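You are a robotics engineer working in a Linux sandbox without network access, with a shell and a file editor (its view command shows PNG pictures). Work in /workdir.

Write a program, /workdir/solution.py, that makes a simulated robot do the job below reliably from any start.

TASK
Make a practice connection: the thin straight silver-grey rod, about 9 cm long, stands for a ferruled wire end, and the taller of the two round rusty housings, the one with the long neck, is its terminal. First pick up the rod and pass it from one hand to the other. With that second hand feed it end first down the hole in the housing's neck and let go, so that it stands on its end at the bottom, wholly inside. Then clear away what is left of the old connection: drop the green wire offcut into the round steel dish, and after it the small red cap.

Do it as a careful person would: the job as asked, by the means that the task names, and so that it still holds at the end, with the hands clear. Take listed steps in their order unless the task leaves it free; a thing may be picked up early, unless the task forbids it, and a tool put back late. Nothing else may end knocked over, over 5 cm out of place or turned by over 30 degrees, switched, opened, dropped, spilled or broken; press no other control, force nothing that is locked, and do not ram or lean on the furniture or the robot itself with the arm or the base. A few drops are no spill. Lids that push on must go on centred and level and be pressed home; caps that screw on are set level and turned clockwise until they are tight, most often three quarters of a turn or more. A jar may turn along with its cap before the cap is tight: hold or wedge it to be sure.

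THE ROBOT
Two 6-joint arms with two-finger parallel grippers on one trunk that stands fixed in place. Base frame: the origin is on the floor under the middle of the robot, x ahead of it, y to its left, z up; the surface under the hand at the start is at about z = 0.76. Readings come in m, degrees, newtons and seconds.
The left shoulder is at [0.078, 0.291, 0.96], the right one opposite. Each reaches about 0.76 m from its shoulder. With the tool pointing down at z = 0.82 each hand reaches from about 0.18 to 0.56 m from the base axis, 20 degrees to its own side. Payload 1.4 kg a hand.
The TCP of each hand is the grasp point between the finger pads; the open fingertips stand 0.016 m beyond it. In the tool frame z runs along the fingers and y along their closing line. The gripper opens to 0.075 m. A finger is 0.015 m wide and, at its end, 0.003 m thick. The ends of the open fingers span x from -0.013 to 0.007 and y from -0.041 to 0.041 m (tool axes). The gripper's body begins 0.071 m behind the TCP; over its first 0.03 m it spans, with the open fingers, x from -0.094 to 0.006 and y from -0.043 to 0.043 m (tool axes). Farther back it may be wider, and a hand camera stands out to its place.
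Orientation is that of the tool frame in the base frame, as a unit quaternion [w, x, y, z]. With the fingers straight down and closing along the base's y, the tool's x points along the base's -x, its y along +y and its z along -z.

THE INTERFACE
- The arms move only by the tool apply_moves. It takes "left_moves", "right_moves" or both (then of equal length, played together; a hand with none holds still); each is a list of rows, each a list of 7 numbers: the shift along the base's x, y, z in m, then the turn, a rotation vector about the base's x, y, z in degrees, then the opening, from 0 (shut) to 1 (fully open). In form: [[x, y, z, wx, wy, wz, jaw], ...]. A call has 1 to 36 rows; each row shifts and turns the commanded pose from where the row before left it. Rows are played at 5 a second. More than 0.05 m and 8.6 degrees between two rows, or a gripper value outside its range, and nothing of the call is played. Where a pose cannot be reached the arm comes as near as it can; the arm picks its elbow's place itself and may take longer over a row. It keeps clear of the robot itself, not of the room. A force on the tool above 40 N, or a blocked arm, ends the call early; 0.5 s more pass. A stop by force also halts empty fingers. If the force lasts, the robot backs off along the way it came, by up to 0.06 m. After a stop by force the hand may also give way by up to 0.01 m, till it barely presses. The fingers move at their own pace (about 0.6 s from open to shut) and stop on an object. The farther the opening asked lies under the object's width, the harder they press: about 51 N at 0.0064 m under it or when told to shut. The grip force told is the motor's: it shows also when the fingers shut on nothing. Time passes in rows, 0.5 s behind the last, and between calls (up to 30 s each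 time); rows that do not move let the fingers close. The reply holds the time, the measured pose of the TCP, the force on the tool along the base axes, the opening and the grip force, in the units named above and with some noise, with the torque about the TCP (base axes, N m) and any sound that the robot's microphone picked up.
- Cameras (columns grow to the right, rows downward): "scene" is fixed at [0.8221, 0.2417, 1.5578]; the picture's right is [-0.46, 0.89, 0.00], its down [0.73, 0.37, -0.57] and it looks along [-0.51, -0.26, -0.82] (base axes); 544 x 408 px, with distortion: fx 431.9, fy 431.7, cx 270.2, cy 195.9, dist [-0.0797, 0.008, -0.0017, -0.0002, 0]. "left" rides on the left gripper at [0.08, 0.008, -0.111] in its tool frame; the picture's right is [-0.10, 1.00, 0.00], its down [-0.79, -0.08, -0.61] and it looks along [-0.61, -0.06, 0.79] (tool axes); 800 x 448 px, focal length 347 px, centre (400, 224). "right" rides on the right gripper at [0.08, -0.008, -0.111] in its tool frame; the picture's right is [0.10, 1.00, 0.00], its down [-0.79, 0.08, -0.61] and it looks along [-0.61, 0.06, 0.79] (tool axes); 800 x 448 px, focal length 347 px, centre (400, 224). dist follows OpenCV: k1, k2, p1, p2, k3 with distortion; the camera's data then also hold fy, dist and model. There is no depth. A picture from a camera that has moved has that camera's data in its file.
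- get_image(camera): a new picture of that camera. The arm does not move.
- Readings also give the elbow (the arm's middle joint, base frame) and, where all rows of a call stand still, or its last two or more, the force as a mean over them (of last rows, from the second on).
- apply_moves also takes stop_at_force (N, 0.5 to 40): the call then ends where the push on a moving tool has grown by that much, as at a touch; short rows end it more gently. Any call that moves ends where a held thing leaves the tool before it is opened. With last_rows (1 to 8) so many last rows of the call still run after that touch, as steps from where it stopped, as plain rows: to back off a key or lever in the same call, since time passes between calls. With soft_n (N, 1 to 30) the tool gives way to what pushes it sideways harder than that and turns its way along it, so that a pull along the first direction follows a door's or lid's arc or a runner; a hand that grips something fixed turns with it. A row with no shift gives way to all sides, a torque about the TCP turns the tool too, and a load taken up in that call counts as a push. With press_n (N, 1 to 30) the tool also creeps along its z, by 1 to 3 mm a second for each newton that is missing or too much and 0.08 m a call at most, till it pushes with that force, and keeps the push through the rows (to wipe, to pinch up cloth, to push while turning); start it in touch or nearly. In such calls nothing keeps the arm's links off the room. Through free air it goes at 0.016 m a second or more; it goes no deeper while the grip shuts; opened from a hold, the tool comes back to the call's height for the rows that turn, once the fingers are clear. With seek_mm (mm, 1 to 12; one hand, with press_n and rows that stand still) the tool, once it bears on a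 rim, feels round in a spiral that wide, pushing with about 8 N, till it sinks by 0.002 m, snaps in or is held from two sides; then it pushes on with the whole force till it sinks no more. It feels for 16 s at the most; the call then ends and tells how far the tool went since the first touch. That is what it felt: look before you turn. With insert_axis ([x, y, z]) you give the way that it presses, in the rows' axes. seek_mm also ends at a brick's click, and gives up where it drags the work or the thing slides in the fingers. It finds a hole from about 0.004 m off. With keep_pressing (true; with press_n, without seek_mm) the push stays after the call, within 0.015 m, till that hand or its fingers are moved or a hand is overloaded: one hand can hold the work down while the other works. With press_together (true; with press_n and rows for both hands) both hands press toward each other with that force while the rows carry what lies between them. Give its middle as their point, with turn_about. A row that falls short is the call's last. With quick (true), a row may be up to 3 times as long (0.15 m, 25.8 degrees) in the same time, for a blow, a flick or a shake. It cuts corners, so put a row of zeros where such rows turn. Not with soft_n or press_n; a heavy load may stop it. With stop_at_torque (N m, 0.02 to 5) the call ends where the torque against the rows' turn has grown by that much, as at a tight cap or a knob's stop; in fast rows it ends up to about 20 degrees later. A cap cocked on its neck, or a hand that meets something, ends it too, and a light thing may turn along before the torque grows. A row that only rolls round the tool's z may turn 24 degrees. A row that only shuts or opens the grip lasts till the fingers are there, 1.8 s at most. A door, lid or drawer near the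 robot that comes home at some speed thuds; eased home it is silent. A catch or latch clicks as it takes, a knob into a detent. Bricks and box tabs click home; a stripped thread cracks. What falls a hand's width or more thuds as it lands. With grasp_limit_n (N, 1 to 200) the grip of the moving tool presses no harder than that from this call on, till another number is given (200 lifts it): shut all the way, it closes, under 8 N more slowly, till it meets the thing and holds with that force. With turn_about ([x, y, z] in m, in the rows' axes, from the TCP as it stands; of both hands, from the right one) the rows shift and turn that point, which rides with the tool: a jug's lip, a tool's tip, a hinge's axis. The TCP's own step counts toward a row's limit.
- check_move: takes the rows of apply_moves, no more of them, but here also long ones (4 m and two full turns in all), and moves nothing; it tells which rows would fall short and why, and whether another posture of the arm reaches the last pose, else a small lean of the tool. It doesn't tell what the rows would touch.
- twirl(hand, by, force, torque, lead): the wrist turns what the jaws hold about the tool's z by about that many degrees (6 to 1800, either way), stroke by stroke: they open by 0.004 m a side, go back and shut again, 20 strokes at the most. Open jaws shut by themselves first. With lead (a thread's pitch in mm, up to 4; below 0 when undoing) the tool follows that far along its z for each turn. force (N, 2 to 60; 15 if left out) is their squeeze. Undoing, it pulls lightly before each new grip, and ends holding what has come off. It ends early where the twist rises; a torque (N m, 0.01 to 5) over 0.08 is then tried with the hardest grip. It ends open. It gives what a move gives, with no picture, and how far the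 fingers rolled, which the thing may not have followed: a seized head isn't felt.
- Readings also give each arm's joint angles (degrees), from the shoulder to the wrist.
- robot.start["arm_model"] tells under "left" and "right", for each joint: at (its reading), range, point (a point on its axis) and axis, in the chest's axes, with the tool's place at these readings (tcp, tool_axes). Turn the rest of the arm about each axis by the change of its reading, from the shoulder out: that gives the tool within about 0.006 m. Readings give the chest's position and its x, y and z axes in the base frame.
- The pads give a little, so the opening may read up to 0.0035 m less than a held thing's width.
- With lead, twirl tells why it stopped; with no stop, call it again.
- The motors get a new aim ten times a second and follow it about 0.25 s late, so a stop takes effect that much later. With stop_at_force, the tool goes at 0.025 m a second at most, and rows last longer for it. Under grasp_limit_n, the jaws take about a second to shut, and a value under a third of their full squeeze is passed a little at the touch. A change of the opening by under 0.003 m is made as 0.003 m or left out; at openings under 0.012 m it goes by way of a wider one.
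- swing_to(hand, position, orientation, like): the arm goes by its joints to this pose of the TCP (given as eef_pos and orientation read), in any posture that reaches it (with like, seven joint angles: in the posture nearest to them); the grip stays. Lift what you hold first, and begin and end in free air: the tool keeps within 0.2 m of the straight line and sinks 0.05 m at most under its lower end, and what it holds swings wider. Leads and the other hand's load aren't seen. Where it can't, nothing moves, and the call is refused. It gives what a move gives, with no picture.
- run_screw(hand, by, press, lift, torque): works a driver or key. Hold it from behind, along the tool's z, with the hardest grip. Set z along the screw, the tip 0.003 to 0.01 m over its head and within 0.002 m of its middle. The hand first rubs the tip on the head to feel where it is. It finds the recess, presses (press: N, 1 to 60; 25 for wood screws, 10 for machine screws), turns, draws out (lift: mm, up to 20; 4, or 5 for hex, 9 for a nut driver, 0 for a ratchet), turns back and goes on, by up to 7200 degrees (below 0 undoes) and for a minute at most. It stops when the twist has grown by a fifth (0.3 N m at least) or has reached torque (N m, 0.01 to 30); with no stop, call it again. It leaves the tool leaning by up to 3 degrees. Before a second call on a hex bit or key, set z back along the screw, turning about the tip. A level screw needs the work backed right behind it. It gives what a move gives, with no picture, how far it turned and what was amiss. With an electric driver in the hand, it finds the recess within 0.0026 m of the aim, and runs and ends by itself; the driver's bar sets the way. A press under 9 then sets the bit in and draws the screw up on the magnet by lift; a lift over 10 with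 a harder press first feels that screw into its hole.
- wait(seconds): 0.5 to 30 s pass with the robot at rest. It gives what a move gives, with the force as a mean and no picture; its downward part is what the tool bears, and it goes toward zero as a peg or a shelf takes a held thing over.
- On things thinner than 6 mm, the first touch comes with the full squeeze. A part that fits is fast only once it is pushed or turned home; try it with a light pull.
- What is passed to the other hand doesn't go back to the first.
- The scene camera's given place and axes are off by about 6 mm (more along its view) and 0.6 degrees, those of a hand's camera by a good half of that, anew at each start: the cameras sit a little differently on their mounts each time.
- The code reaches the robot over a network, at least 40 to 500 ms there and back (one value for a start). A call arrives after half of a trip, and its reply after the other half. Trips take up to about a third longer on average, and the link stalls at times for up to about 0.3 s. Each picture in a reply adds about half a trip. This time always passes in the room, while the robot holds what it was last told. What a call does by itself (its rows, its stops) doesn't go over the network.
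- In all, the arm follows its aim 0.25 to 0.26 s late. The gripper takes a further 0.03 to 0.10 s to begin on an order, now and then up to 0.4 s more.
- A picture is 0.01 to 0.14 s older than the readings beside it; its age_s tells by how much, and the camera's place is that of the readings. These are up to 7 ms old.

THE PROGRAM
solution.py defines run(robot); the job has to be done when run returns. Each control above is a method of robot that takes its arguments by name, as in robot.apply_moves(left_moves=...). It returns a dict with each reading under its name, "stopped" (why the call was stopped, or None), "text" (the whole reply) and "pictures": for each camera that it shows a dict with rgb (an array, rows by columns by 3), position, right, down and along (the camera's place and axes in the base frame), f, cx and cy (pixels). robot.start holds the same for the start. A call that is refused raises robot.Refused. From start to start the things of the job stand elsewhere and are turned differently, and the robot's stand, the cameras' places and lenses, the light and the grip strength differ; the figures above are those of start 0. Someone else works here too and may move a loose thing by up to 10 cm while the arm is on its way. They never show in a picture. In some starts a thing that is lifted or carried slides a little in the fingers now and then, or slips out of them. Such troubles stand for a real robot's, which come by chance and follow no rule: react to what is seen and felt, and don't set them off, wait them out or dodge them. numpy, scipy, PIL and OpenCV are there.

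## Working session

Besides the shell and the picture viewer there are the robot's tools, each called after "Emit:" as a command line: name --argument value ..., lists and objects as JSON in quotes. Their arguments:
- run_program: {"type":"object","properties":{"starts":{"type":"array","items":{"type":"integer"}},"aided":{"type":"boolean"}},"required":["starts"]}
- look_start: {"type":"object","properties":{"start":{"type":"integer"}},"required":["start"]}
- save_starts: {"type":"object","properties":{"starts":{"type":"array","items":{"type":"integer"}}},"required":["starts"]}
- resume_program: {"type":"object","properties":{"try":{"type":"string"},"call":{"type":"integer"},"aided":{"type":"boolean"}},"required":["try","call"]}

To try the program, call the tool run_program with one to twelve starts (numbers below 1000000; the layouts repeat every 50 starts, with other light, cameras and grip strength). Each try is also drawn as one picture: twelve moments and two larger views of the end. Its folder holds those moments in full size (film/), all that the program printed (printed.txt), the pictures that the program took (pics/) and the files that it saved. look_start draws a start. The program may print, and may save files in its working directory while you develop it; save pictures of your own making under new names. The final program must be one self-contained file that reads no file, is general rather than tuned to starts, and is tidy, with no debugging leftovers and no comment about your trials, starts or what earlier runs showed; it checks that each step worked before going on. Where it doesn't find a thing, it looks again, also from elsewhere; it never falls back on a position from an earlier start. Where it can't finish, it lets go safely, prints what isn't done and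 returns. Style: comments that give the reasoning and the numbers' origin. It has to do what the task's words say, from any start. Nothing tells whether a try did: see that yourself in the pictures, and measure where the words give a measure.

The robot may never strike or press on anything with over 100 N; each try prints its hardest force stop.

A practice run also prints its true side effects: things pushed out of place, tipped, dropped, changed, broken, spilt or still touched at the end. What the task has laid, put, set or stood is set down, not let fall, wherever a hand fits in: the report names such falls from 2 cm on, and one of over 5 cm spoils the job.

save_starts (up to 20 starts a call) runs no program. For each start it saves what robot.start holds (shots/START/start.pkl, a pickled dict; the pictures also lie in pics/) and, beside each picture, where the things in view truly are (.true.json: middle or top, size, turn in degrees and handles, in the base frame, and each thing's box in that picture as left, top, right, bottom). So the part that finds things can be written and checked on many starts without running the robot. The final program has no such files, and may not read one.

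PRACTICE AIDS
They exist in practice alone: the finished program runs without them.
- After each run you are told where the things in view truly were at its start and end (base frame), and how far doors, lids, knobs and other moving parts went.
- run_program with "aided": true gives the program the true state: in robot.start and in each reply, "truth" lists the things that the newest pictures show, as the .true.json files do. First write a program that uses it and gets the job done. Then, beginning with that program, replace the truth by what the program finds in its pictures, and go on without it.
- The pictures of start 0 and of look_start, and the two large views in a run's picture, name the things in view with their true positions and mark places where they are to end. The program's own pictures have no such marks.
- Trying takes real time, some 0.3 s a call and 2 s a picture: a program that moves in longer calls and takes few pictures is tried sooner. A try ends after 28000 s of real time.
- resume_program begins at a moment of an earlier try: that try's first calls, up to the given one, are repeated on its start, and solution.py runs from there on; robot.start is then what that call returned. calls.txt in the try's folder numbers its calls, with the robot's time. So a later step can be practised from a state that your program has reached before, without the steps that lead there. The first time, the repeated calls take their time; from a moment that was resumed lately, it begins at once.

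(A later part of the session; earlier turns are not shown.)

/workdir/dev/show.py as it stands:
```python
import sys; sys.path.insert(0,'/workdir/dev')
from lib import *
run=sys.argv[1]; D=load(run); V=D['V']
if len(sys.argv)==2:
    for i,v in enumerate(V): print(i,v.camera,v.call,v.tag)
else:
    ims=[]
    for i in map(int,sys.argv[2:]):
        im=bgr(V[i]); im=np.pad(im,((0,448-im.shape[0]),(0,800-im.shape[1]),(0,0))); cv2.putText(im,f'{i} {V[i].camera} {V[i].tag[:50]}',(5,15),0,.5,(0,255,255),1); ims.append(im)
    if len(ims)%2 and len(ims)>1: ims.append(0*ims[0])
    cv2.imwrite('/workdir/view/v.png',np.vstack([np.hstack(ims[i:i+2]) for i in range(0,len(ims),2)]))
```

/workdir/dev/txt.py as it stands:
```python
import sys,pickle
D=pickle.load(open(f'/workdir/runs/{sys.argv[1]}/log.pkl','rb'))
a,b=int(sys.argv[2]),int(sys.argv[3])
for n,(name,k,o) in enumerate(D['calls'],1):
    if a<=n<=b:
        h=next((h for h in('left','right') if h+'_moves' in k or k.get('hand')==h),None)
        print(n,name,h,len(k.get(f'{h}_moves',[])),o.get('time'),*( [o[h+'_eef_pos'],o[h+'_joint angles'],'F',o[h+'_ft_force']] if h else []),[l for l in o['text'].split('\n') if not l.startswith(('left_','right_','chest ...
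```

Emit:
run_program --starts '[1,2,3,5,6,9,11,13]' --aided true

```text
start 1: the program ran to its end; ended at 325 s after 162 calls; force stops 0; side effects: none; picture: runs/010_start1/film.png
truly, at the start (base frame, m): welding rod stub middle [0.368, -0.095, 0.762], turned 54.0 degrees; tall housing bush top [0.56, 0.0, 0.76], turned -115.0 degrees; green wire offcut middle [0.621, 0.151, 0.762], turned -179.0 degrees; steel parts dish middle [0.379, 0.103, 0.781], turned 178.0 degrees; red thread cap middle [0.437, -0.093, 0.768], turned 93.0 degrees; nut middle [0.359, 0.104, 0.778], turned 178.0 degrees; nut middle [0.42, 0.122, 0.778], turned 178.0 degrees; slatted gate leaf middle [0.364, -0.691, 1.186], turned to 0.0 degrees (shut 0.0, open 170.0); lattice gate middle [0.476, -0.636, 1.183], turned to 0.0 degrees (shut 32.0, open -35.0); tall bearing housing middle [0.56, 0.0, 0.819], turned -90.0 degrees; swarf crumb middle [0.615, -0.509, 0.762], turned 10.0 degrees; rusty wire offcut middle [0.611, -0.535, 0.761], turned -112.0 degrees
truly, at the end (base frame, m): tall housing bush top [0.56, 0.0, 0.76], turned -115.0 degrees; green wire offcut middle [0.379, 0.062, 0.776], turned 97.0 degrees; steel parts dish middle [0.379, 0.103, 0.781], turned 178.0 degrees; red thread cap middle [0.37, 0.136, 0.782], turned 125.0 degrees; nut middle [0.359, 0.104, 0.778], turned 178.0 degrees; nut middle [0.42, 0.122, 0.778], turned 178.0 degrees; lattice gate middle [0.476, -0.636, 1.183], turned to 0.0 degrees (shut 32.0, open -35.0); short bearing housing middle [0.605, 0.411, 0.794], turned -43.0 degrees; slatted gate leaf middle [0.364, -0.691, 1.186], turned to 0.0 degrees (shut 0.0, open 170.0); yellow cold chisel middle [0.621,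 -0.185, 0.771], turned 62.0 degrees
truly, parts that move: slatted gate leaf turns from 0 (shut) to 170 (open) degrees: 0 at the start, 0 to 0 on the way, 0 at the end; lattice gate turns from 32 (shut) to -35 (open) degrees: 0 at the start, 0 to 0 on the way, 0 at the end
Done.
[real s 335 pictures 37 ]

start 2: the program ran to its end; ended at 321 s after 167 calls; force stops 0; side effects: none; picture: runs/010_start2/film.png
truly, at the start (base frame, m): welding rod stub middle [0.335, -0.134, 0.762], turned -104.0 degrees; green wire offcut middle [0.558, 0.104, 0.762], turned 27.0 degrees; steel parts dish middle [0.335, 0.053, 0.781], turned -63.0 degrees; red thread cap middle [0.456, -0.142, 0.768], turned -145.0 degrees; nut middle [0.299, 0.079, 0.778], turned -63.0 degrees; nut middle [0.344, 0.035, 0.778], turned -63.0 degrees; tall bearing housing middle [0.56, -0.05, 0.819], turned -90.0 degrees
truly, at the end (base frame, m): tall housing bush top [0.56, -0.05, 0.76], turned -115.0 degrees; green wire offcut middle [0.334, 0.062, 0.776], turned -111.0 degrees; steel parts dish middle [0.335, 0.053, 0.781], turned -63.0 degrees; red thread cap middle [0.346, 0.08, 0.782], turned -126.0 degrees; nut middle [0.299, 0.079, 0.778], turned -63.0 degrees; nut middle [0.344, 0.035, 0.778], turned -63.0 degrees; short bearing housing middle [0.605, 0.361, 0.794], turned -43.0 degrees; yellow cold chisel middle [0.621, -0.235, 0.771], turned 62.0 degrees; lattice gate middle [0.476, -0.686, 1.183], turned to 0.0 degrees (shut 32.0, open -35.0)
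truly, parts that move: lattice gate turns from 32 (shut) to -35 (open) degrees: 0 at the start, 0 to 0 on the way, 0 at the end; slatted gate leaf turns from 0 (shut) to 170 (open) degrees: 0 at the start, 0 to 0 on the way, 0 at the end
Setback: the left hand finds no free way.
Done.
[real s 342 pictures 37 ]

start 3: the program ran to its end; ended at 382 s after 169 calls; force stops 0; side effects: none; picture: runs/010_start3/film.png
truly, at the start (base frame, m): welding rod stub middle [0.499, -0.244, 0.762], turned -137.0 degrees; tall housing bush top [0.56, -0.05, 0.76], turned -115.0 degrees; green wire offcut middle [0.565, 0.166, 0.762], turned 109.0 degrees; steel parts dish middle [0.337, 0.08, 0.781], turned 28.0 degrees; red thread cap middle [0.432, -0.116, 0.768], turned -40.0 degrees; nut middle [0.311, 0.043, 0.778], turned 28.0 degrees; nut middle [0.355, 0.089, 0.778], turned 28.0 degrees; slatted gate leaf middle [0.364, -0.741, 1.186], turned to 0.0 degrees (shut 0.0, open 170.0); lattice gate middle [0.476, -0.686, 1.183], turned to 0.0 degrees (shut 32.0, open -35.0); tall bearing housing middle [0.56, -0.05, 0.819], turned -90.0 degrees; swarf crumb middle [0.615, -0.559, 0.762], turned 10.0 degrees; rusty wire offcut middle [0.611, -0.585, 0.761], turned -112.0 degrees
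truly, at the end (base frame, m): tall housing bush top [0.56, -0.05, 0.76], turned -115.0 degrees; green wire offcut middle [0.33, 0.102, 0.776], turned -88.0 degrees; steel parts dish middle [0.337, 0.08, 0.781], turned 28.0 degrees; red thread cap middle [0.347, 0.049, 0.782], turned 16.0 degrees; nut middle [0.355, 0.089, 0.778], turned 28.0 degrees; nut middle [0.311, 0.043, 0.778], turned 28.0 degrees; short bearing housing middle [0.605, 0.361, 0.794], turned -43.0 degrees; yellow cold chisel middle [0.621, -0.235, 0.771], turned 62.0 degrees; lattice gate middle [0.476, -0.686, 1.183], turned to 0.0 degrees (shut 32.0, open -35.0)
truly, parts that move: slatted gate leaf turns from 0 (shut) to 170 (open) degrees: 0 at the start, 0 to 0 on the way, 0 at the end; lattice gate turns from 32 (shut) to -35 (open) degrees: 0 at the start, 0 to 0 on the way, 0 at the end
Done.
[real s 386 pictures 39 ]

start 5: the program ran to its end; ended at 316 s after 182 calls; force stops 0; side effects: none; picture: runs/010_start5/film.png
truly, at the start (base frame, m): welding rod stub middle [0.593, -0.099, 0.762], turned 89.0 degrees; tall housing bush top [0.61, 0.05, 0.76], turned -115.0 degrees; green wire offcut middle [0.575, 0.175, 0.762], turned -170.0 degrees; steel parts dish middle [0.434, 0.155, 0.781], turned -173.0 degrees; red thread cap middle [0.367, -0.004, 0.768], turned 9.0 degrees; nut middle [0.414, 0.152, 0.778], turned -173.0 degrees; nut middle [0.471, 0.18, 0.778], turned -173.0 degrees; slatted gate leaf middle [0.414, -0.641, 1.186], turned to 0.0 degrees (shut 0.0, open 170.0); lattice gate middle [0.527, -0.586, 1.183], turned to 0.0 degrees (shut 32.0, open -35.0); tall bearing housing middle [0.61, 0.05, 0.819], turned -90.0 degrees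; rusty wire offcut middle [0.661, -0.485, 0.761], turned -112.0 degrees; swarf crumb middle [0.665, -0.459, 0.762], turned 10.0 degrees
truly, at the end (base frame, m): welding rod stub middle [0.601, 0.052, 0.802], turned 163.0 degrees; green wire offcut middle [0.417, 0.165, 0.776], turned 36.0 degrees; steel parts dish middle [0.434, 0.155, 0.781], turned -173.0 degrees; red thread cap middle [0.462, 0.137, 0.782], turned 20.0 degrees; nut middle [0.414, 0.152, 0.778], turned -173.0 degrees; nut middle [0.471, 0.18, 0.778], turned -173.0 degrees; slatted gate leaf middle [0.414, -0.641, 1.186], turned to 0.0 degrees (shut 0.0, open 170.0); lattice gate middle [0.527, -0.586, 1.183], turned to 0.0 degrees (shut 32.0, open -35.0)
truly, parts that move: slatted gate leaf turns from 0 (shut) to 170 (open) degrees: 0 at the start, 0 to 0 on the way, 0 at the end; lattice gate turns from 32 (shut) to -35 (open) degrees: 0 at the start, 0 to 0 on the way, 0 at the end
Done.
[real s 347 pictures 44 ]

start 6: the program ran to its end; ended at 388 s after 206 calls; force stops 0; side effects: none; picture: runs/010_start6/film.png
truly, at the start (base frame, m): welding rod stub middle [0.409, -0.068, 0.762], turned 43.0 degrees; green wire offcut middle [0.598, 0.085, 0.762], turned 167.0 degrees; steel parts dish middle [0.4, 0.05, 0.781], turned -90.0 degrees; red thread cap middle [0.43, -0.192, 0.768], turned 67.0 degrees; nut middle [0.38, 0.09, 0.778], turned -90.0 degrees; nut middle [0.4, 0.03, 0.778], turned -90.0 degrees; tall bearing housing middle [0.56, -0.05, 0.819], turned -90.0 degrees; yellow cold chisel middle [0.621, -0.235, 0.771], turned 62.0 degrees; short bearing housing middle [0.605, 0.361, 0.794], turned -43.0 degrees
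truly, at the end (base frame, m): tall housing bush top [0.56, -0.05, 0.76], turned -115.0 degrees; green wire offcut middle [0.406, 0.056, 0.776], turned 138.0 degrees; steel parts dish middle [0.4, 0.05, 0.781], turned -90.0 degrees; red thread cap middle [0.431, 0.039, 0.782], turned 48.0 degrees; nut middle [0.38, 0.09, 0.778], turned -90.0 degrees; short bearing housing middle [0.605, 0.361, 0.794], turned -43.0 degrees; nut middle [0.4, 0.03, 0.778], turned -90.0 degrees; yellow cold chisel middle [0.621, -0.235, 0.771], turned 62.0 degrees; lattice gate middle [0.476, -0.686, 1.183], turned to 0.0 degrees (shut 32.0, open -35.0)
truly, parts that move: lattice gate turns from 32 (shut) to -35 (open) degrees: 0 at the start, 0 to 0 on the way, 0 at the end; slatted gate leaf turns from 0 (shut) to 170 (open) degrees: 0 at the start, 0 to 0 on the way, 0 at the end
Setback: the rod has shifted in the fingers.
Setback: the left arm stopped: it fell short of its aim.
Setback: the rod sat badly for passing.
Done.
[real s 411 pictures 43 ]

start 9: the program ran to its end; ended at 331 s after 165 calls; force stops 0; side effects: none; picture: runs/010_start9/film.png
truly, at the start (base frame, m): welding rod stub middle [0.448, -0.217, 0.762], turned 26.0 degrees; green wire offcut middle [0.578, 0.186, 0.762], turned -17.0 degrees; steel parts dish middle [0.409, 0.082, 0.781], turned -140.0 degrees; red thread cap middle [0.37, -0.06, 0.768], turned 109.0 degrees; nut middle [0.394, 0.069, 0.778], turned -140.0 degrees; nut middle [0.427, 0.123, 0.778], turned -140.0 degrees; tall bearing housing middle [0.61, -0.05, 0.819], turned -90.0 degrees; yellow cold chisel middle [0.671, -0.235, 0.771], turned 62.0 degrees
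truly, at the end (base frame, m): tall housing bush top [0.61, -0.05, 0.76], turned -115.0 degrees; green wire offcut middle [0.402, 0.079, 0.776], turned 38.0 degrees; steel parts dish middle [0.409, 0.082, 0.781], turned -140.0 degrees; red thread cap middle [0.438, 0.092, 0.782], turned 161.0 degrees; nut middle [0.427, 0.123, 0.778], turned -140.0 degrees; nut middle [0.394, 0.069, 0.778], turned -140.0 degrees; short bearing housing middle [0.655, 0.361, 0.794], turned -43.0 degrees
Done.
[real s 338 pictures 37 ]

start 11: the program ran to its end; ended at 996 s after 410 calls; force stops 0; side effects: none; picture: runs/010_start11/film.png
truly, at the start (base frame, m): welding rod stub middle [0.409, -0.189, 0.762], turned 150.0 degrees; green wire offcut middle [0.642, 0.122, 0.762], turned -3.0 degrees; steel parts dish middle [0.4, 0.1, 0.781], turned -90.0 degrees; red thread cap middle [0.43, -0.089, 0.768], turned 56.0 degrees; nut middle [0.38, 0.14, 0.778], turned -90.0 degrees; nut middle [0.4, 0.08, 0.778], turned -90.0 degrees; tall bearing housing middle [0.56, 0.0, 0.819], turned -90.0 degrees; yellow cold chisel middle [0.621, -0.185, 0.771], turned 62.0 degrees
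truly, at the end (base frame, m): tall housing bush top [0.56, 0.0, 0.76], turned -115.0 degrees; green wire offcut middle [0.677, 0.099, 0.762], turned 114.0 degrees; steel parts dish middle [0.4, 0.1, 0.781], turned -90.0 degrees; red thread cap middle [0.43, -0.089, 0.768], turned 56.0 degrees; nut middle [0.38, 0.14, 0.778], turned -90.0 degrees; nut middle [0.4, 0.08, 0.778], turned -90.0 degrees; lattice gate middle [0.476, -0.636, 1.183], turned to 0.0 degrees (shut 32.0, open -35.0); slatted gate leaf middle [0.364, -0.691, 1.186], turned to 0.0 degrees (shut 0.0, open 170.0); short bearing housing middle [0.605, 0.411, 0.794], turned -43.0 degrees; yellow cold chisel middle [0.621, -0.185, 0.771], turned 62.0 degrees
truly, parts that move: lattice gate turns from 32 (shut) to -35 (open) degrees: 0 at the start, 0 to 0 on the way, 0 at the end; slatted gate leaf turns from 0 (shut) to 170 (open) degrees: 0 at the start, 0 to 0 on the way, 0 at the end
Setback: the left arm stopped: it fell short of its aim.
Setback: the green wire did not come up with the hand.
Setback: the green wire is not to be seen.
Setback: the green wire is not to be seen.
Setback: the green wire is not to be seen.
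Setback: the green wire is not to be seen.
Setback: the green wire is not to be seen.
Setback: the green wire is not to be seen.
Not done: dropping the green wire into the dish; dropping the red cap into the dish.
[real s 835 pictures 115 ]

start 13: the program ran to its end; ended at 292 s after 168 calls; force stops 0; side effects: none; picture: runs/010_start13/film.png
truly, at the start (base frame, m): welding rod stub middle [0.362, -0.253, 0.762], turned 131.0 degrees; green wire offcut middle [0.555, 0.089, 0.762], turned -178.0 degrees; steel parts dish middle [0.363, 0.021, 0.781], turned -152.0 degrees; red thread cap middle [0.307, -0.116, 0.768], turned 17.0 degrees; nut middle [0.345, 0.011, 0.778], turned -152.0 degrees; nut middle [0.389, 0.057, 0.778], turned -152.0 degrees; tall bearing housing middle [0.56, -0.05, 0.819], turned -90.0 degrees; yellow cold chisel middle [0.621, -0.235, 0.771], turned 62.0 degrees
truly, at the end (base frame, m): tall housing bush top [0.56, -0.05, 0.76], turned -115.0 degrees; green wire offcut middle [0.339, 0.026, 0.776], turned 156.0 degrees; steel parts dish middle [0.363, 0.021, 0.781], turned -152.0 degrees; red thread cap middle [0.388, 0.014, 0.782], turned 7.0 degrees; nut middle [0.389, 0.057, 0.778], turned -152.0 degrees; short bearing housing middle [0.605, 0.361, 0.794], turned -43.0 degrees; nut middle [0.345, 0.011, 0.778], turned -152.0 degrees; yellow cold chisel middle [0.621, -0.235, 0.771], turned 62.0 degrees; lattice gate middle [0.476, -0.686, 1.183], turned to 0.0 degrees (shut 32.0, open -35.0)
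truly, parts that move: lattice gate turns from 32 (shut) to -35 (open) degrees: 0 at the start, 0 to 0 on the way, 0 at the end
Done.
[real s 302 pictures 38 ]
```

```bash
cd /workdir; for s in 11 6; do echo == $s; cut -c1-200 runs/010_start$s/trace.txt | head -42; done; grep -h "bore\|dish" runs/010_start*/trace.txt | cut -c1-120
```

```text
== 11
[51 t117 v16] grip: right to 0.000 f200: gap 0.003 force 52.3 z -0.0006
[52 t119 v16] pick: rod right p[ 0.42  -0.19   0.813] h-29 s-0 t-1 m34 root [-31.6   0.   13.5] tip [55.4 -0.  13.5] gap 0.003
[52 t119 v16] meeting: 1.8 p[ 0.343 -0.048  0.84 ] h-79 s-11 t-46 m20 wanted [-4.7  0.   2.4] [44.1  0.  72. ]
[62 t139 v19] inspect: right root [-27.   0.  15.] tip [58.   0.  13.5] gap 0.003 err [-0.9  6.7  0.9]
[62 t139 v19] taking: 0.3 p[ 0.334 -0.001  0.871] h33 s-39 t12 m32
[71 t157 v20] grip: left to 0.000 f200: gap 0.003 force 52.5 z 0.0958
[74 t166 v20] hand_over: root [-3.4  0.   2. ] tip [45.7  0.  71.4] gap 0.003
[84 t185 v23] inspect: left root [-0.6  0.   5.1] tip [48.5  0.  74.4] gap 0.003 err [-1.5  4.6 -1.5]
[89 v24]   bore True [ 0.0008 -0.0011  0.    ] 1.4747046
[94 t204 v24] grip: left to 0.009 f200: gap 0.0084 force 0.1 z 0.0971
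[99 v25]   bore left True 19.449896727698 0.9085854
[118 v28] Setback: the left arm stopped: it fell short of its aim.
[133 t295 v31] settle: left miss [-1.1  0.8 -4. ] F [-9.6, 1.7, -0.4]
[136 t299 v31] settle: left miss [-0.7  0.7 -4.3] F [7.7, 0.3, 5.7]
[137 t302 v31] grip: left to 0.000 f20: gap 0.0 force 10.8 z -0.0020
[138 v31] Setback: the green wire did not come up with the hand.
[183 v45] Setback: the green wire is not to be seen.
[228 v59] Setback: the green wire is not to be seen.
[273 v73] Setback: the green wire is not to be seen.
[318 v87] Setback: the green wire is not to be seen.
[363 v101] Setback: the green wire is not to be seen.
[408 v115] Setback: the green wire is not to be seen.
[410 v115] Not done: dropping the green wire into the dish; dropping the red cap into the dish.
== 6
[49 t100 v16] settle: left miss [-2.7  0.9 -4.2] F [-2.0, 3.3, -1.6]
[53 t104 v16] grip: left to 0.000 f200: gap 0.0029 force 56.4 z -0.0003
[54 t106 v16] pick: rod left p[ 0.402 -0.077  0.813] h-152 s-0 t0 m13 root [-31.3   0.   13.5] tip [54.8  0.  13.5] gap 0.0029
[54 t106 v16] meeting: 1.6 p[ 0.399 -0.102  0.854] h68 s-13 t-31 m16 wanted [-3.5  0.   1.6] [39.   0.  75.3]
[65 t131 v19] inspect: left root [-10.1   0.   25.7] tip [ 32.4   0.  -47.9] gap 0.0029 err [ 2.7  9.8 21.3]
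[65 t131 v19] taking: inf p[ 0.385 -0.102  0.909] h68 s-13 t35 m51
[65 v19] Setback: the rod has shifted in the fingers.
[67 t141 v19] meeting: inf p[ 0.398 -0.15   0.834] h-0 s0 t60 m39 wanted [-3.5  0.   1.6] [39.   0.  75.3]
[67 t141 v19] lowering: 5.2 p[0.406 0.3   0.778] h-0 s0 t40 m29
[71 v19] Setback: the left arm stopped: it fell short of its aim.
[73 t155 v19] meeting: inf p[ 0.398 -0.15   0.834] h-0 s0 t60 m39 wanted [-3.5  0.   1.6] [39.   0.  75.3]
[73 t155 v19] lowering: 5.2 p[0.406 0.3   0.778] h-0 s0 t40 m29
[77 v19] Setback: the rod sat badly for passing.
[94 t190 v22] settle: left miss [ 1.  -0.8 -2.8] F [4.3, -0.2, 6.2]
[95 t191 v22] grip: left to 0.000 f200: gap 0.0034 force 56.3 z 0.0003
[96 t193 v22] pick: rod left p[0.414 0.304 0.815] h1 s-0 t-0 m37 root [-31.3   0.   13.5] tip [54.8  0.  13.5] gap 0.0034
[96 t193 v22] meeting: 1.6 p[ 0.399 -0.102  0.854] h68 s-13 t-31 m16 wanted [-3.5  0.   1.6] [39.   0.  75.3]
[106 t211 v25] inspect: left root [-30.    0.   11.4] tip [55.   0.  14.4] gap 0.0034 err [ 2.6 -1.1  0.3]
[106 t211 v25] taking: 0.5 p[ 0.372 -0.148  0.868] h-81 s49 t-14 m15
[114 t226 v26] grip: right to 0.000 f200: gap 0.0034 force 56.4 z 0.0928
[117 t235 v26] hand_over: root [-3.8  0.   0.5] tip [39.2  0.  73.8] gap 0.003
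[127 t252 v29] inspect: right root [-4.2  0.   1.6] tip [38.8  0.  75. ] gap 0.003 err [ 1.4 -2.6  0.3]
[132 v30]   bore True [0.0007 0.0004 0.    ] 0.8093916
[135 t266 v30] grip: right to 0.009 f200: gap 0.0082 force 0.1 z 0.0958
[140 v31]   bore right True 13.29967767539601 0.9887388
[154 t305 v34] settle: left miss [ 0.5 -2.1  2. ] F [2.5, -1.5, -0.7]
[157 t308 v34] settle: left miss [-2.6 -0.7 -5.4] F [12.7, 0.1, 1.1]
[158 t310 v34] grip: left to 0.000 f20: gap 0.003 force 17.8 z 0.0020
[159 t312 v34] pick: green wire left p[0.583 0.075 0.815] h94 s-5 t-20 m11 root [24.1 -4.1 24. ] tip [-47.8 -23.   -0.5] gap 0.003
[162 t316 v35] lowering: 2.8 p[0.391 0.057 0.802] h40 s0 t-20 m25
[165 v36]   dish True [-0.0006 -0.0013  0.    ]
[188 t356 v40] settle: right miss [2.9 0.8 0.6] F [2.5, 0.8, -2.0]
[189 t358 v40] grip: right to 0.000 f6: gap 0.0314 force 6.8 z 0.0047
[190 t360 v40] pick: red cap right p[ 0.429 -0.196  0.821] h20 s-0 t4 m38 root [ 1.  0. 12.] tip [ 1.  0. 12.] gap 0.0314
[193 t365 v41] lowering: 4.4 p[0.427 0.037 0.804] h-0 s0 t20 m34
[196 v42]   dish False [0. 0. 0.]
[198 t373 v42] settle: right miss [2.5 2.6 4.4] F [8.6, 7.3, -1.1]
[206 v43] Done.
[90 v24]   bore True [ 0.0021 -0.0013  0.    ] 1.3995273
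[99 v25]   bore left True 17.213888578673423 0.7157974
[124 v30]   dish True [-0.0005 -0.0006  0.    ]
[152 v36]   dish False [0. 0. 0.]
[89 v24]   bore True [ 0.0008 -0.0011  0.    ] 1.4747046
[99 v25]   bore left True 19.449896727698 0.9085854
[410 v115] Not done: dropping the green wire into the dish; dropping the red cap into the dish.
[92 v24]   bore True [-0.0005 -0.0012  0.    ] 1.4635102
[101 v25]   bore left True 12.866970259528054 0.38555372
[126 v30]   dish True [-0.0006  0.0012  0.    ]
[159 v37]   dish False [0. 0. 0.]
[95 v24]   bore True [ 0.0008 -0.0015  0.    ] 1.3982309
[103 v25]   bore left True 12.803309399671347 0.17550611
[128 v30]   dish True [ 0.0039 -0.0001  0.    ]
[158 v36]   dish False [0. 0. 0.]
[89 v24]   bore True [ 0.0003 -0.0008  0.    ] 1.502784
[98 v25]   bore left True 17.684092807130394 0.37033558
[123 v30]   dish True [-0.0032  0.0002  0.    ]
[160 v38]   dish True [0.0026 0.0022 0.    ]
[107 v30]   bore True [ 0.0007 -0.001   0.    ] 1.3530455
[115 v31]   bore left True 18.294953455020487 0.13841891
[118 v32]   bore left True 14.066250433839336 0.31851554
[142 v37]   dish True [-0.0002 -0.0012  0.    ]
[173 v43]   dish False [0. 0. 0.]
[132 v30]   bore True [0.0007 0.0004 0.    ] 0.8093916
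[140 v31]   bore right True 13.29967767539601 0.9887388
[165 v36]   dish True [-0.0006 -0.0013  0.    ]
[196 v42]   dish False [0. 0. 0.]
[91 v24]   bore True [ 0.0016 -0.0002  0.    ] 1.3364128
[100 v25]   bore left True 18.93197457095311 0.26938343
[125 v30]   dish True [-0.0016 -0.0006  0.    ]
[155 v36]   dish False [0. 0. 0.]
```

```bash
cd /workdir; python3 dev/txt.py 010_start11 112 138 | cut -c1-170; python3 dev/lag.py 010_start11 114 137 | cut -c1-130; echo; python3 dev/txt.py 010_start6 67 77 | cut -c1-170; python3 dev/lag.py 010_start6 67 71 | cut -c1-130;  python3 dev/show.py 010_start11 28 29 30 31
```

```text
112 apply_moves left 4 253.4 [0.6417, 0.1114, 0.7927] [8.5, 70.6, 0.0, 47.3, 42.0, 67.4, 114.2] F [-10.3, 1.6, 2.6] []
113 apply_moves left 1 254.4 [0.6452, 0.1077, 0.7976] [8.8, 70.4, 0.0, 47.1, 41.2, 67.6, 114.0] F [-2.6, -0.3, -0.5] []
114 apply_moves left 1 255.6 [0.6436, 0.1077, 0.796] [8.8, 70.6, 0.0, 47.0, 41.6, 67.4, 113.8] F [-7.6, 1.0, 0.5] []
115 apply_moves left 4 257.3 [0.6431, 0.1069, 0.7926] [8.8, 70.9, 0.0, 47.1, 41.2, 67.3, 113.5] F [-7.9, 1.9, 3.9] []
116 apply_moves left 1 258.4 [0.6449, 0.1104, 0.7926] [8.3, 71.1, 0.0, 47.0, 41.0, 66.5, 114.0] F [6.7, 0.5, 4.4] []
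117 apply_moves left 1 259.5 [0.6434, 0.1077, 0.7919] [8.6, 70.8, 0.0, 47.9, 40.2, 66.6, 113.9] F [6.6, 1.7, 6.2] []
118 swing_to left 0 260.7 [0.6425, 0.108, 0.7959] [8.5, 70.5, 0.0, 47.7, 41.0, 66.2, 113.9] F [-1.7, 0.6, 0.3] []
119 wait None 0 263.1 []
120 apply_moves left 6 265.2 [0.6445, 0.1076, 0.8357] [8.5, 67.4, 0.0, 44.7, 46.5, 66.5, 113.9] F [7.0, 0.1, -2.6] []
121 apply_moves left 27 271.6 [0.2689, 0.3365, 1.0026] [-10.0, -6.3, 0.0, 104.9, 78.1, 88.9, -3.7] F [2.4, -0.6, 1.4] []
122 get_image None 0 None ['taken']
123 apply_moves left 1 275.0 [0.2685, 0.3366, 1.0026] [-10.0, -6.3, 0.0, 104.9, 78.2, 88.9, -3.7] F [2.0, -1.1, 0.4] []
124 apply_moves left 27 281.4 [0.5985, 0.1112, 0.9007] [25.9, 55.3, 0.0, 46.2, 58.6, 97.7, -88.0] F [1.3, -0.5, 1.2] []
125 wait None 0 282.8 []
126 get_image None 0 None ['taken']
127 apply_moves left 1 285.2 [0.5984, 0.1111, 0.9003] [25.9, 55.3, 0.0, 46.3, 58.6, 97.7, -88.2] F [-1.0, 1.7, 0.9] []
128 apply_moves left 12 288.6 [0.6293, 0.1004, 0.8254] [13.0, 65.8, 0.0, 44.2, 42.6, 54.0, -61.9] F [-8.9, 2.7, 0.4] []
129 wait None 0 290.0 []
130 get_image None 0 None ['taken']
131 apply_moves left 4 292.5 [0.6283, 0.1002, 0.7927] [13.0, 68.1, 0.0, 47.2, 37.7, 53.9, -61.9] F [1.8, -0.9, 2.2] []
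132 apply_moves left 1 293.6 [0.6291, 0.097, 0.7917] [13.3, 68.2, 0.0, 47.5, 36.7, 53.9, -61.7] F [-9.0, 1.6, 1.6] []
133 apply_moves left 1 294.7 [0.6294, 0.0959, 0.7979] [13.4, 67.8, 0.0, 46.7, 38.0, 54.1, -62.1] F [-9.6, 1.7, -0.4] []
134 apply_moves left 5 296.6 [0.6283, 0.0959, 0.7895] [13.3, 68.3, 0.0, 47.8, 36.3, 53.4, -61.8] F [-5.8, 0.5, 3.1] []
135 apply_moves left 1 297.7 [0.6284, 0.0959, 0.7891] [13.3, 68.6, 0.0, 47.3, 36.7, 53.5, -61.7] F [-15.5, 2.8, 5.2] []
136 apply_moves left 1 298.8 [0.6289, 0.0959, 0.7892] [13.3, 68.3, 0.0, 47.9, 36.1, 53.5, -61.8] F [7.7, 0.3, 5.7] []
137 apply_moves left 1 301.9 [0.6307, 0.0946, 0.785] [13.3, 69.1, 0.0, 47.6, 35.2, 53.1, -62.2] F [-8.0, 2.7, 5.0] []
138 apply_moves left 6 304.0 [0.6307, 0.0959, 0.8229] [13.4, 66.1, 0.0, 44.5, 41.4, 54.2, -62.2] F [8.9, -1.5, -2.0] []
114 l  1 lag [  0.21   0.84  -0.45   0.60  -0.15  -0.63] moved [ -0.05   0.22  -0.14   0.40  -0.32  -0.18] tau [ 13.39   5.59   0.
115 l  4 lag [  0.16   1.28   0.95  -1.02   0.48  -0.43] moved [  0.08   0.46  -0.19  -0.13   0.01  -0.29] tau [ 13.40   5.58   0.
116 l  1 lag [  0.01   1.43   1.66  -1.58   1.52   0.06] moved [ -0.54   0.27  -0.17  -0.19  -0.88   0.42] tau [ 13.41   5.58   0.
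117 l  1 lag [  0.41   1.95   1.40  -0.93   2.23  -0.38] moved [  0.29  -0.36   0.91  -0.74   0.08  -0.11] tau [ 13.39   5.57   0.
120 l  6 lag [ -0.00  -1.00  -0.22   0.32   0.08  -0.11] moved [  0.02  -3.10  -2.97   6.01   0.11   0.01] tau [ 13.33   5.70   0.
121 l 27 lag [ -0.29  -0.35   0.38   0.09   0.21  -0.45] moved [-18.60 -73.47  59.82  31.87  22.45 -99.00] tau [  4.26   5.17  -0.
123 l  1 lag [ -0.26  -0.37   0.39  -0.01   0.20  -0.42] moved [ -0.03   0.02  -0.01   0.10   0.01  -0.03] tau [  4.26   5.17  -0.
124 l 27 lag [  0.14   1.13  -0.70   0.51   0.45  -0.39] moved [ 36.00  61.37 -58.35 -19.83   8.67 -84.33] tau [ 12.49   5.70   0.
127 l  1 lag [  0.11   1.06  -0.63   0.43   0.42  -0.25] moved [  0.01   0.10  -0.15   0.14   0.03  -0.15] tau [ 12.49   5.70   0.
128 l 12 lag [ -0.22   1.05  -0.52  -0.11  -0.53   0.26] moved [-12.94  10.57  -2.09 -16.01 -43.63  26.29] tau [ 13.34   5.79   0.
131 l  4 lag [ -0.16   1.01   0.25  -0.38  -0.46   0.27] moved [  0.00   2.27   2.98  -4.87  -0.18   0.00] tau [ 13.39   5.71   0.
132 l  1 lag [  0.26   0.89  -0.74   0.38   0.34   0.06] moved [  0.28   0.11   0.20  -0.85   0.04   0.20] tau [ 13.40   5.72   0.
133 l  1 lag [  0.14  -0.63  -0.23  -0.08   0.02  -0.14] moved [  0.19  -0.33  -0.85   1.21   0.34  -0.35] tau [ 13.40   5.74   0.
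134 l  5 lag [  0.17   1.39   0.24  -0.36   0.12  -0.30] moved [ -0.18   0.43   1.27  -1.73  -0.76   0.30] tau [ 13.39   5.70   0.
135 l  1 lag [  0.20   1.72  -0.18  -0.72   0.67  -0.50] moved [  0.02   0.21  -0.38   0.28   0.09   0.04] tau [ 13.41   5.71   0.
136 l  1 lag [  0.22   2.34  -0.02  -0.38   0.93  -0.73] moved [  0.01  -0.28   0.64  -0.70   0.09   0.02] tau [ 13.39   5.71   0.
137 l  1 lag [  0.27   1.45   0.55   0.14   1.51  -0.21] moved [ -0.06   0.89  -0.57  -0.52  -0.59  -0.52] tau [ 13.44   5.70   0.

67 apply_moves right 26 141.4 [0.267, -0.3354, 0.9985] [-9.4, -1.6, 0.0, 102.4, 81.8, 88.7, -6.4] F [0.8, 0.8, 0.5] []
68 apply_moves left 25 147.4 [0.404, 0.3027, 0.8139] [-0.4, 9.5, 0.0, 143.5, -11.7, 89.1, -3.8] F [0.0, 0.6, 2.1] []
69 apply_moves left 7 149.4 [0.4128, 0.3037, 0.7814] [-0.8, 18.3, 0.0, 145.5, -24.6, 88.4, -4.0] F [-3.3, -2.6, 7.2] []
70 apply_moves left 1 150.5 [0.4122, 0.3013, 0.7815] [-0.3, 18.3, 0.0, 145.7, -24.9, 88.7, -4.1] F [-0.9, 0.3, 3.8] []
71 swing_to left 0 151.3 [0.4133, 0.3019, 0.782] [-0.4, 18.3, 0.0, 145.7, -25.1, 88.6, -4.1] F [-0.6, 0.0, -0.1] []
72 wait None 0 153.4 []
73 apply_moves left 6 155.2 [0.4151, 0.3026, 0.8207] [-0.5, 9.6, 0.0, 142.8, -13.4, 88.6, -4.1] F [1.9, 0.5, -4.2] []
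74 apply_moves left 4 159.0 [0.4038, 0.3007, 0.8147] [-0.1, 9.4, 0.0, 143.5, -11.4, 88.9, -4.0] F [1.7, 0.5, -1.2] []
75 apply_moves left 7 161.0 [0.4005, 0.301, 0.7743] [-0.3, 18.4, 0.0, 146.2, -22.8, 88.7, -4.0] F [-1.1, -0.3, 6.2] []
76 apply_moves left 1 162.0 [0.3999, 0.301, 0.7722] [-0.2, 18.9, 0.0, 146.3, -23.2, 88.9, -3.7] F [0.5, -0.1, 2.5] []
77 apply_moves left 6 163.8 [0.4014, 0.3008, 0.8112] [-0.2, 9.8, 0.0, 143.8, -11.7, 88.9, -3.7] F [-0.2, -0.4, -2.2] []
67 r 26 lag [ -0.12  -0.92   0.41  -0.10   0.38   0.25] moved [-17.80 -15.56   1.58  24.84  41.80  89.24] tau [  4.80   5.03  -0.1
68 l 25 lag [ -0.35   0.52   0.21  -0.46   0.05  -0.43] moved [-37.19 -34.85  58.93 -43.39  27.60 -99.00] tau [  5.64   4.27   0.8
69 l  7 lag [ -0.11   1.07   0.76   1.50   0.29  -0.50] moved [ -0.38   8.80   1.94 -12.90  -0.50  -0.07] tau [  6.12   3.52   0.9
70 l  1 lag [  0.27   1.73   0.83   3.39   0.47  -0.38] moved [  0.46  -0.11   0.29  -0.32   0.09  -0.19] tau [  6.10   3.51   0.9
```

View /workdir/view/v.png

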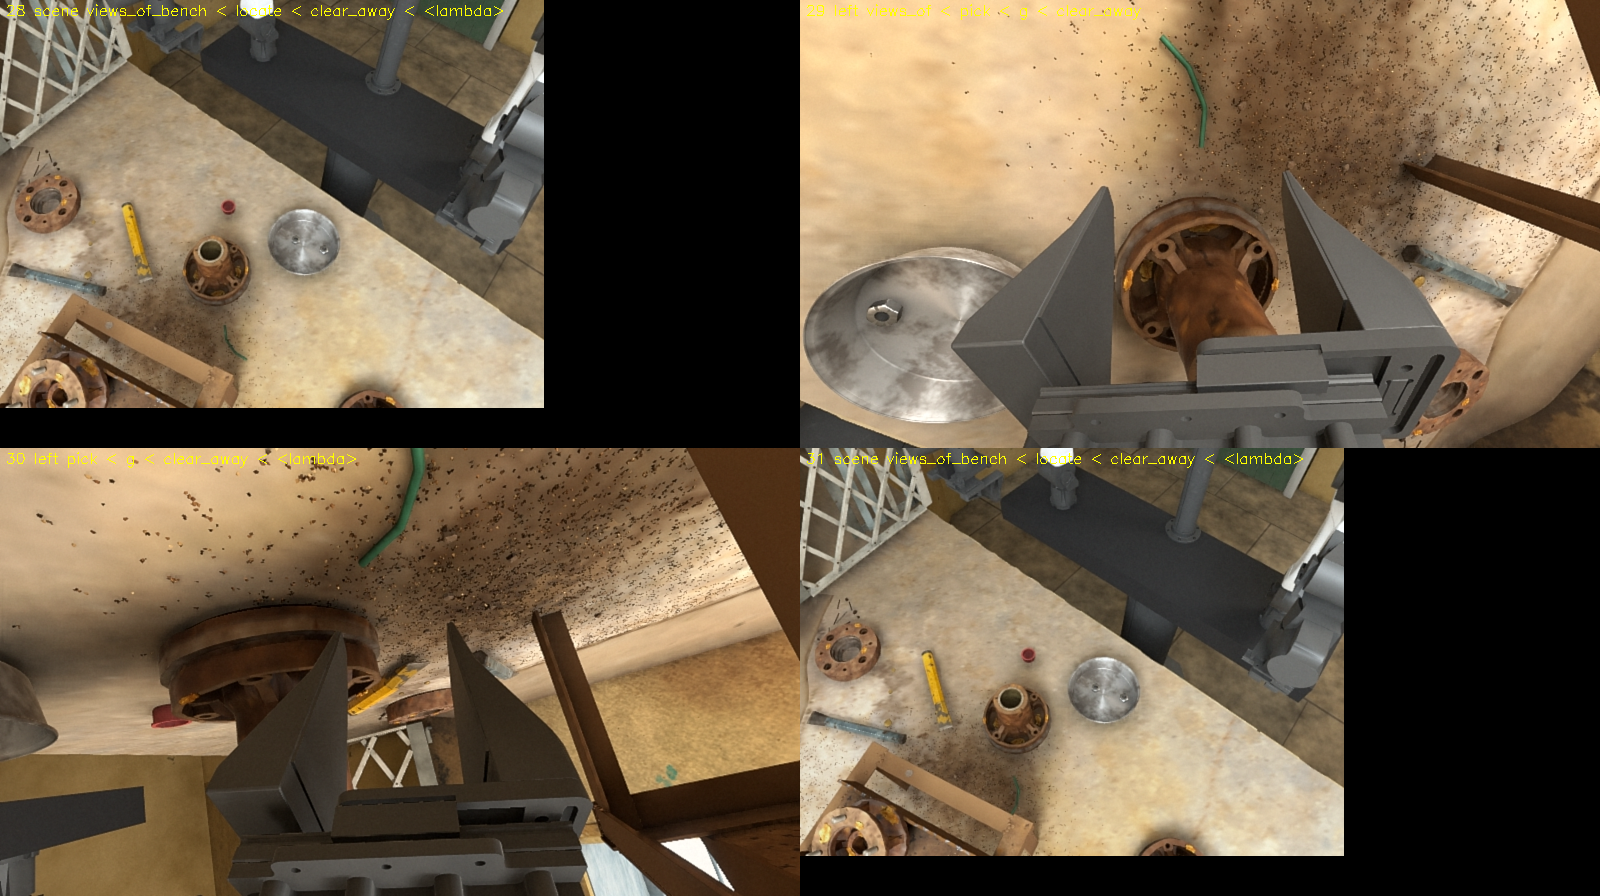

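```bash
cd /workdir; python3 dev/show.py 010_start6 | sed -n 15,22p; python3 dev/show.py 010_start6 16 18; python3 dev/txt.py 010_start6 55 65 | cut -c1-150; grep -B3 -A3 "free way" runs/010_start2/trace.txt | cut -c1-170
```

```text
14 left 42 views_of < pick < g < connect
15 left 46 pick < g < connect < persist
16 right 60 views_of < inspect < g < hand_over
17 left 63 inspect < g < hand_over < g
18 right 65 inspect < g < hand_over < g
19 scene 80 views_of_bench < locate < connect < persist
20 left 84 views_of < pick < g < connect
21 left 88 pick < g < connect < persist
55 apply_moves left 36 116.4 [0.3908, -0.0879, 0.9102] [36.5, 37.5, 0.0, 82.7, 37.2, 63.0, 84.7] F [-1.5, 0.6, 1.8] []
56 apply_moves left 8 118.6 [0.398, -0.0844, 0.8735] [35.3, 41.5, 0.0, 85.3, 34.6, 60.9, 101.0] F [0.6, -0.4, 0.8] []
57 apply_moves right 1 119.4 [0.2675, -0.3394, 1.0009] [-9.0, -3.2, 0.0, 103.1, 80.7, 89.9, -8.7] F [1.5, 0.1, 0.4] []
58 apply_moves right 26 125.3 [0.4119, -0.1657, 0.945] [8.3, 14.1, 0.0, 100.8, 57.0, 46.9, -95.8] F [-3.6, -0.1, -1.1] []
59 wait None 0 126.4 []
60 get_image None 0 None ['taken']
61 apply_moves left 3 128.0 [0.3966, -0.097, 0.856] [36.7, 44.4, 0.0, 84.6, 31.8, 61.3, 102.0] F [-3.9, 3.2, 1.5] []
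62 wait None 0 129.1 []
63 get_image None 0 None ['taken']
64 wait None 0 130.8 []
65 get_image None 0 None ['taken']
[53 t106 v16] grip: right to 0.000 f200: gap 0.0029 force 58.4 z -0.0001
[54 t108 v16] pick: rod right p[ 0.339 -0.122  0.815] h76 s0 t-0 m39 root [-31.3   0.   13.5] tip [54.8  0.  13.5] gap 0.0029
[54 t108 v16] meeting: 2.3 p[0.434 0.102 0.854] h-68 s13 t-31 m17 wanted [-5.8  0.   3.2] [48.9  0.  68.4]
[56 v16] Setback: the left hand finds no free way.
[57 t120 v16] meeting: 2.3 p[0.434 0.102 0.854] h-68 s13 t-31 m17 wanted [-5.8  0.   3.2] [48.9  0.  68.4]
[67 t134 v19] inspect: right root [-30.   0.  13.] tip [55.   0.  14.4] gap 0.0029 err [ 1.  -0.8  0.5]
[67 t134 v19] taking: 0.6 p[0.406 0.148 0.872] h49 s-59 t23 m14
```

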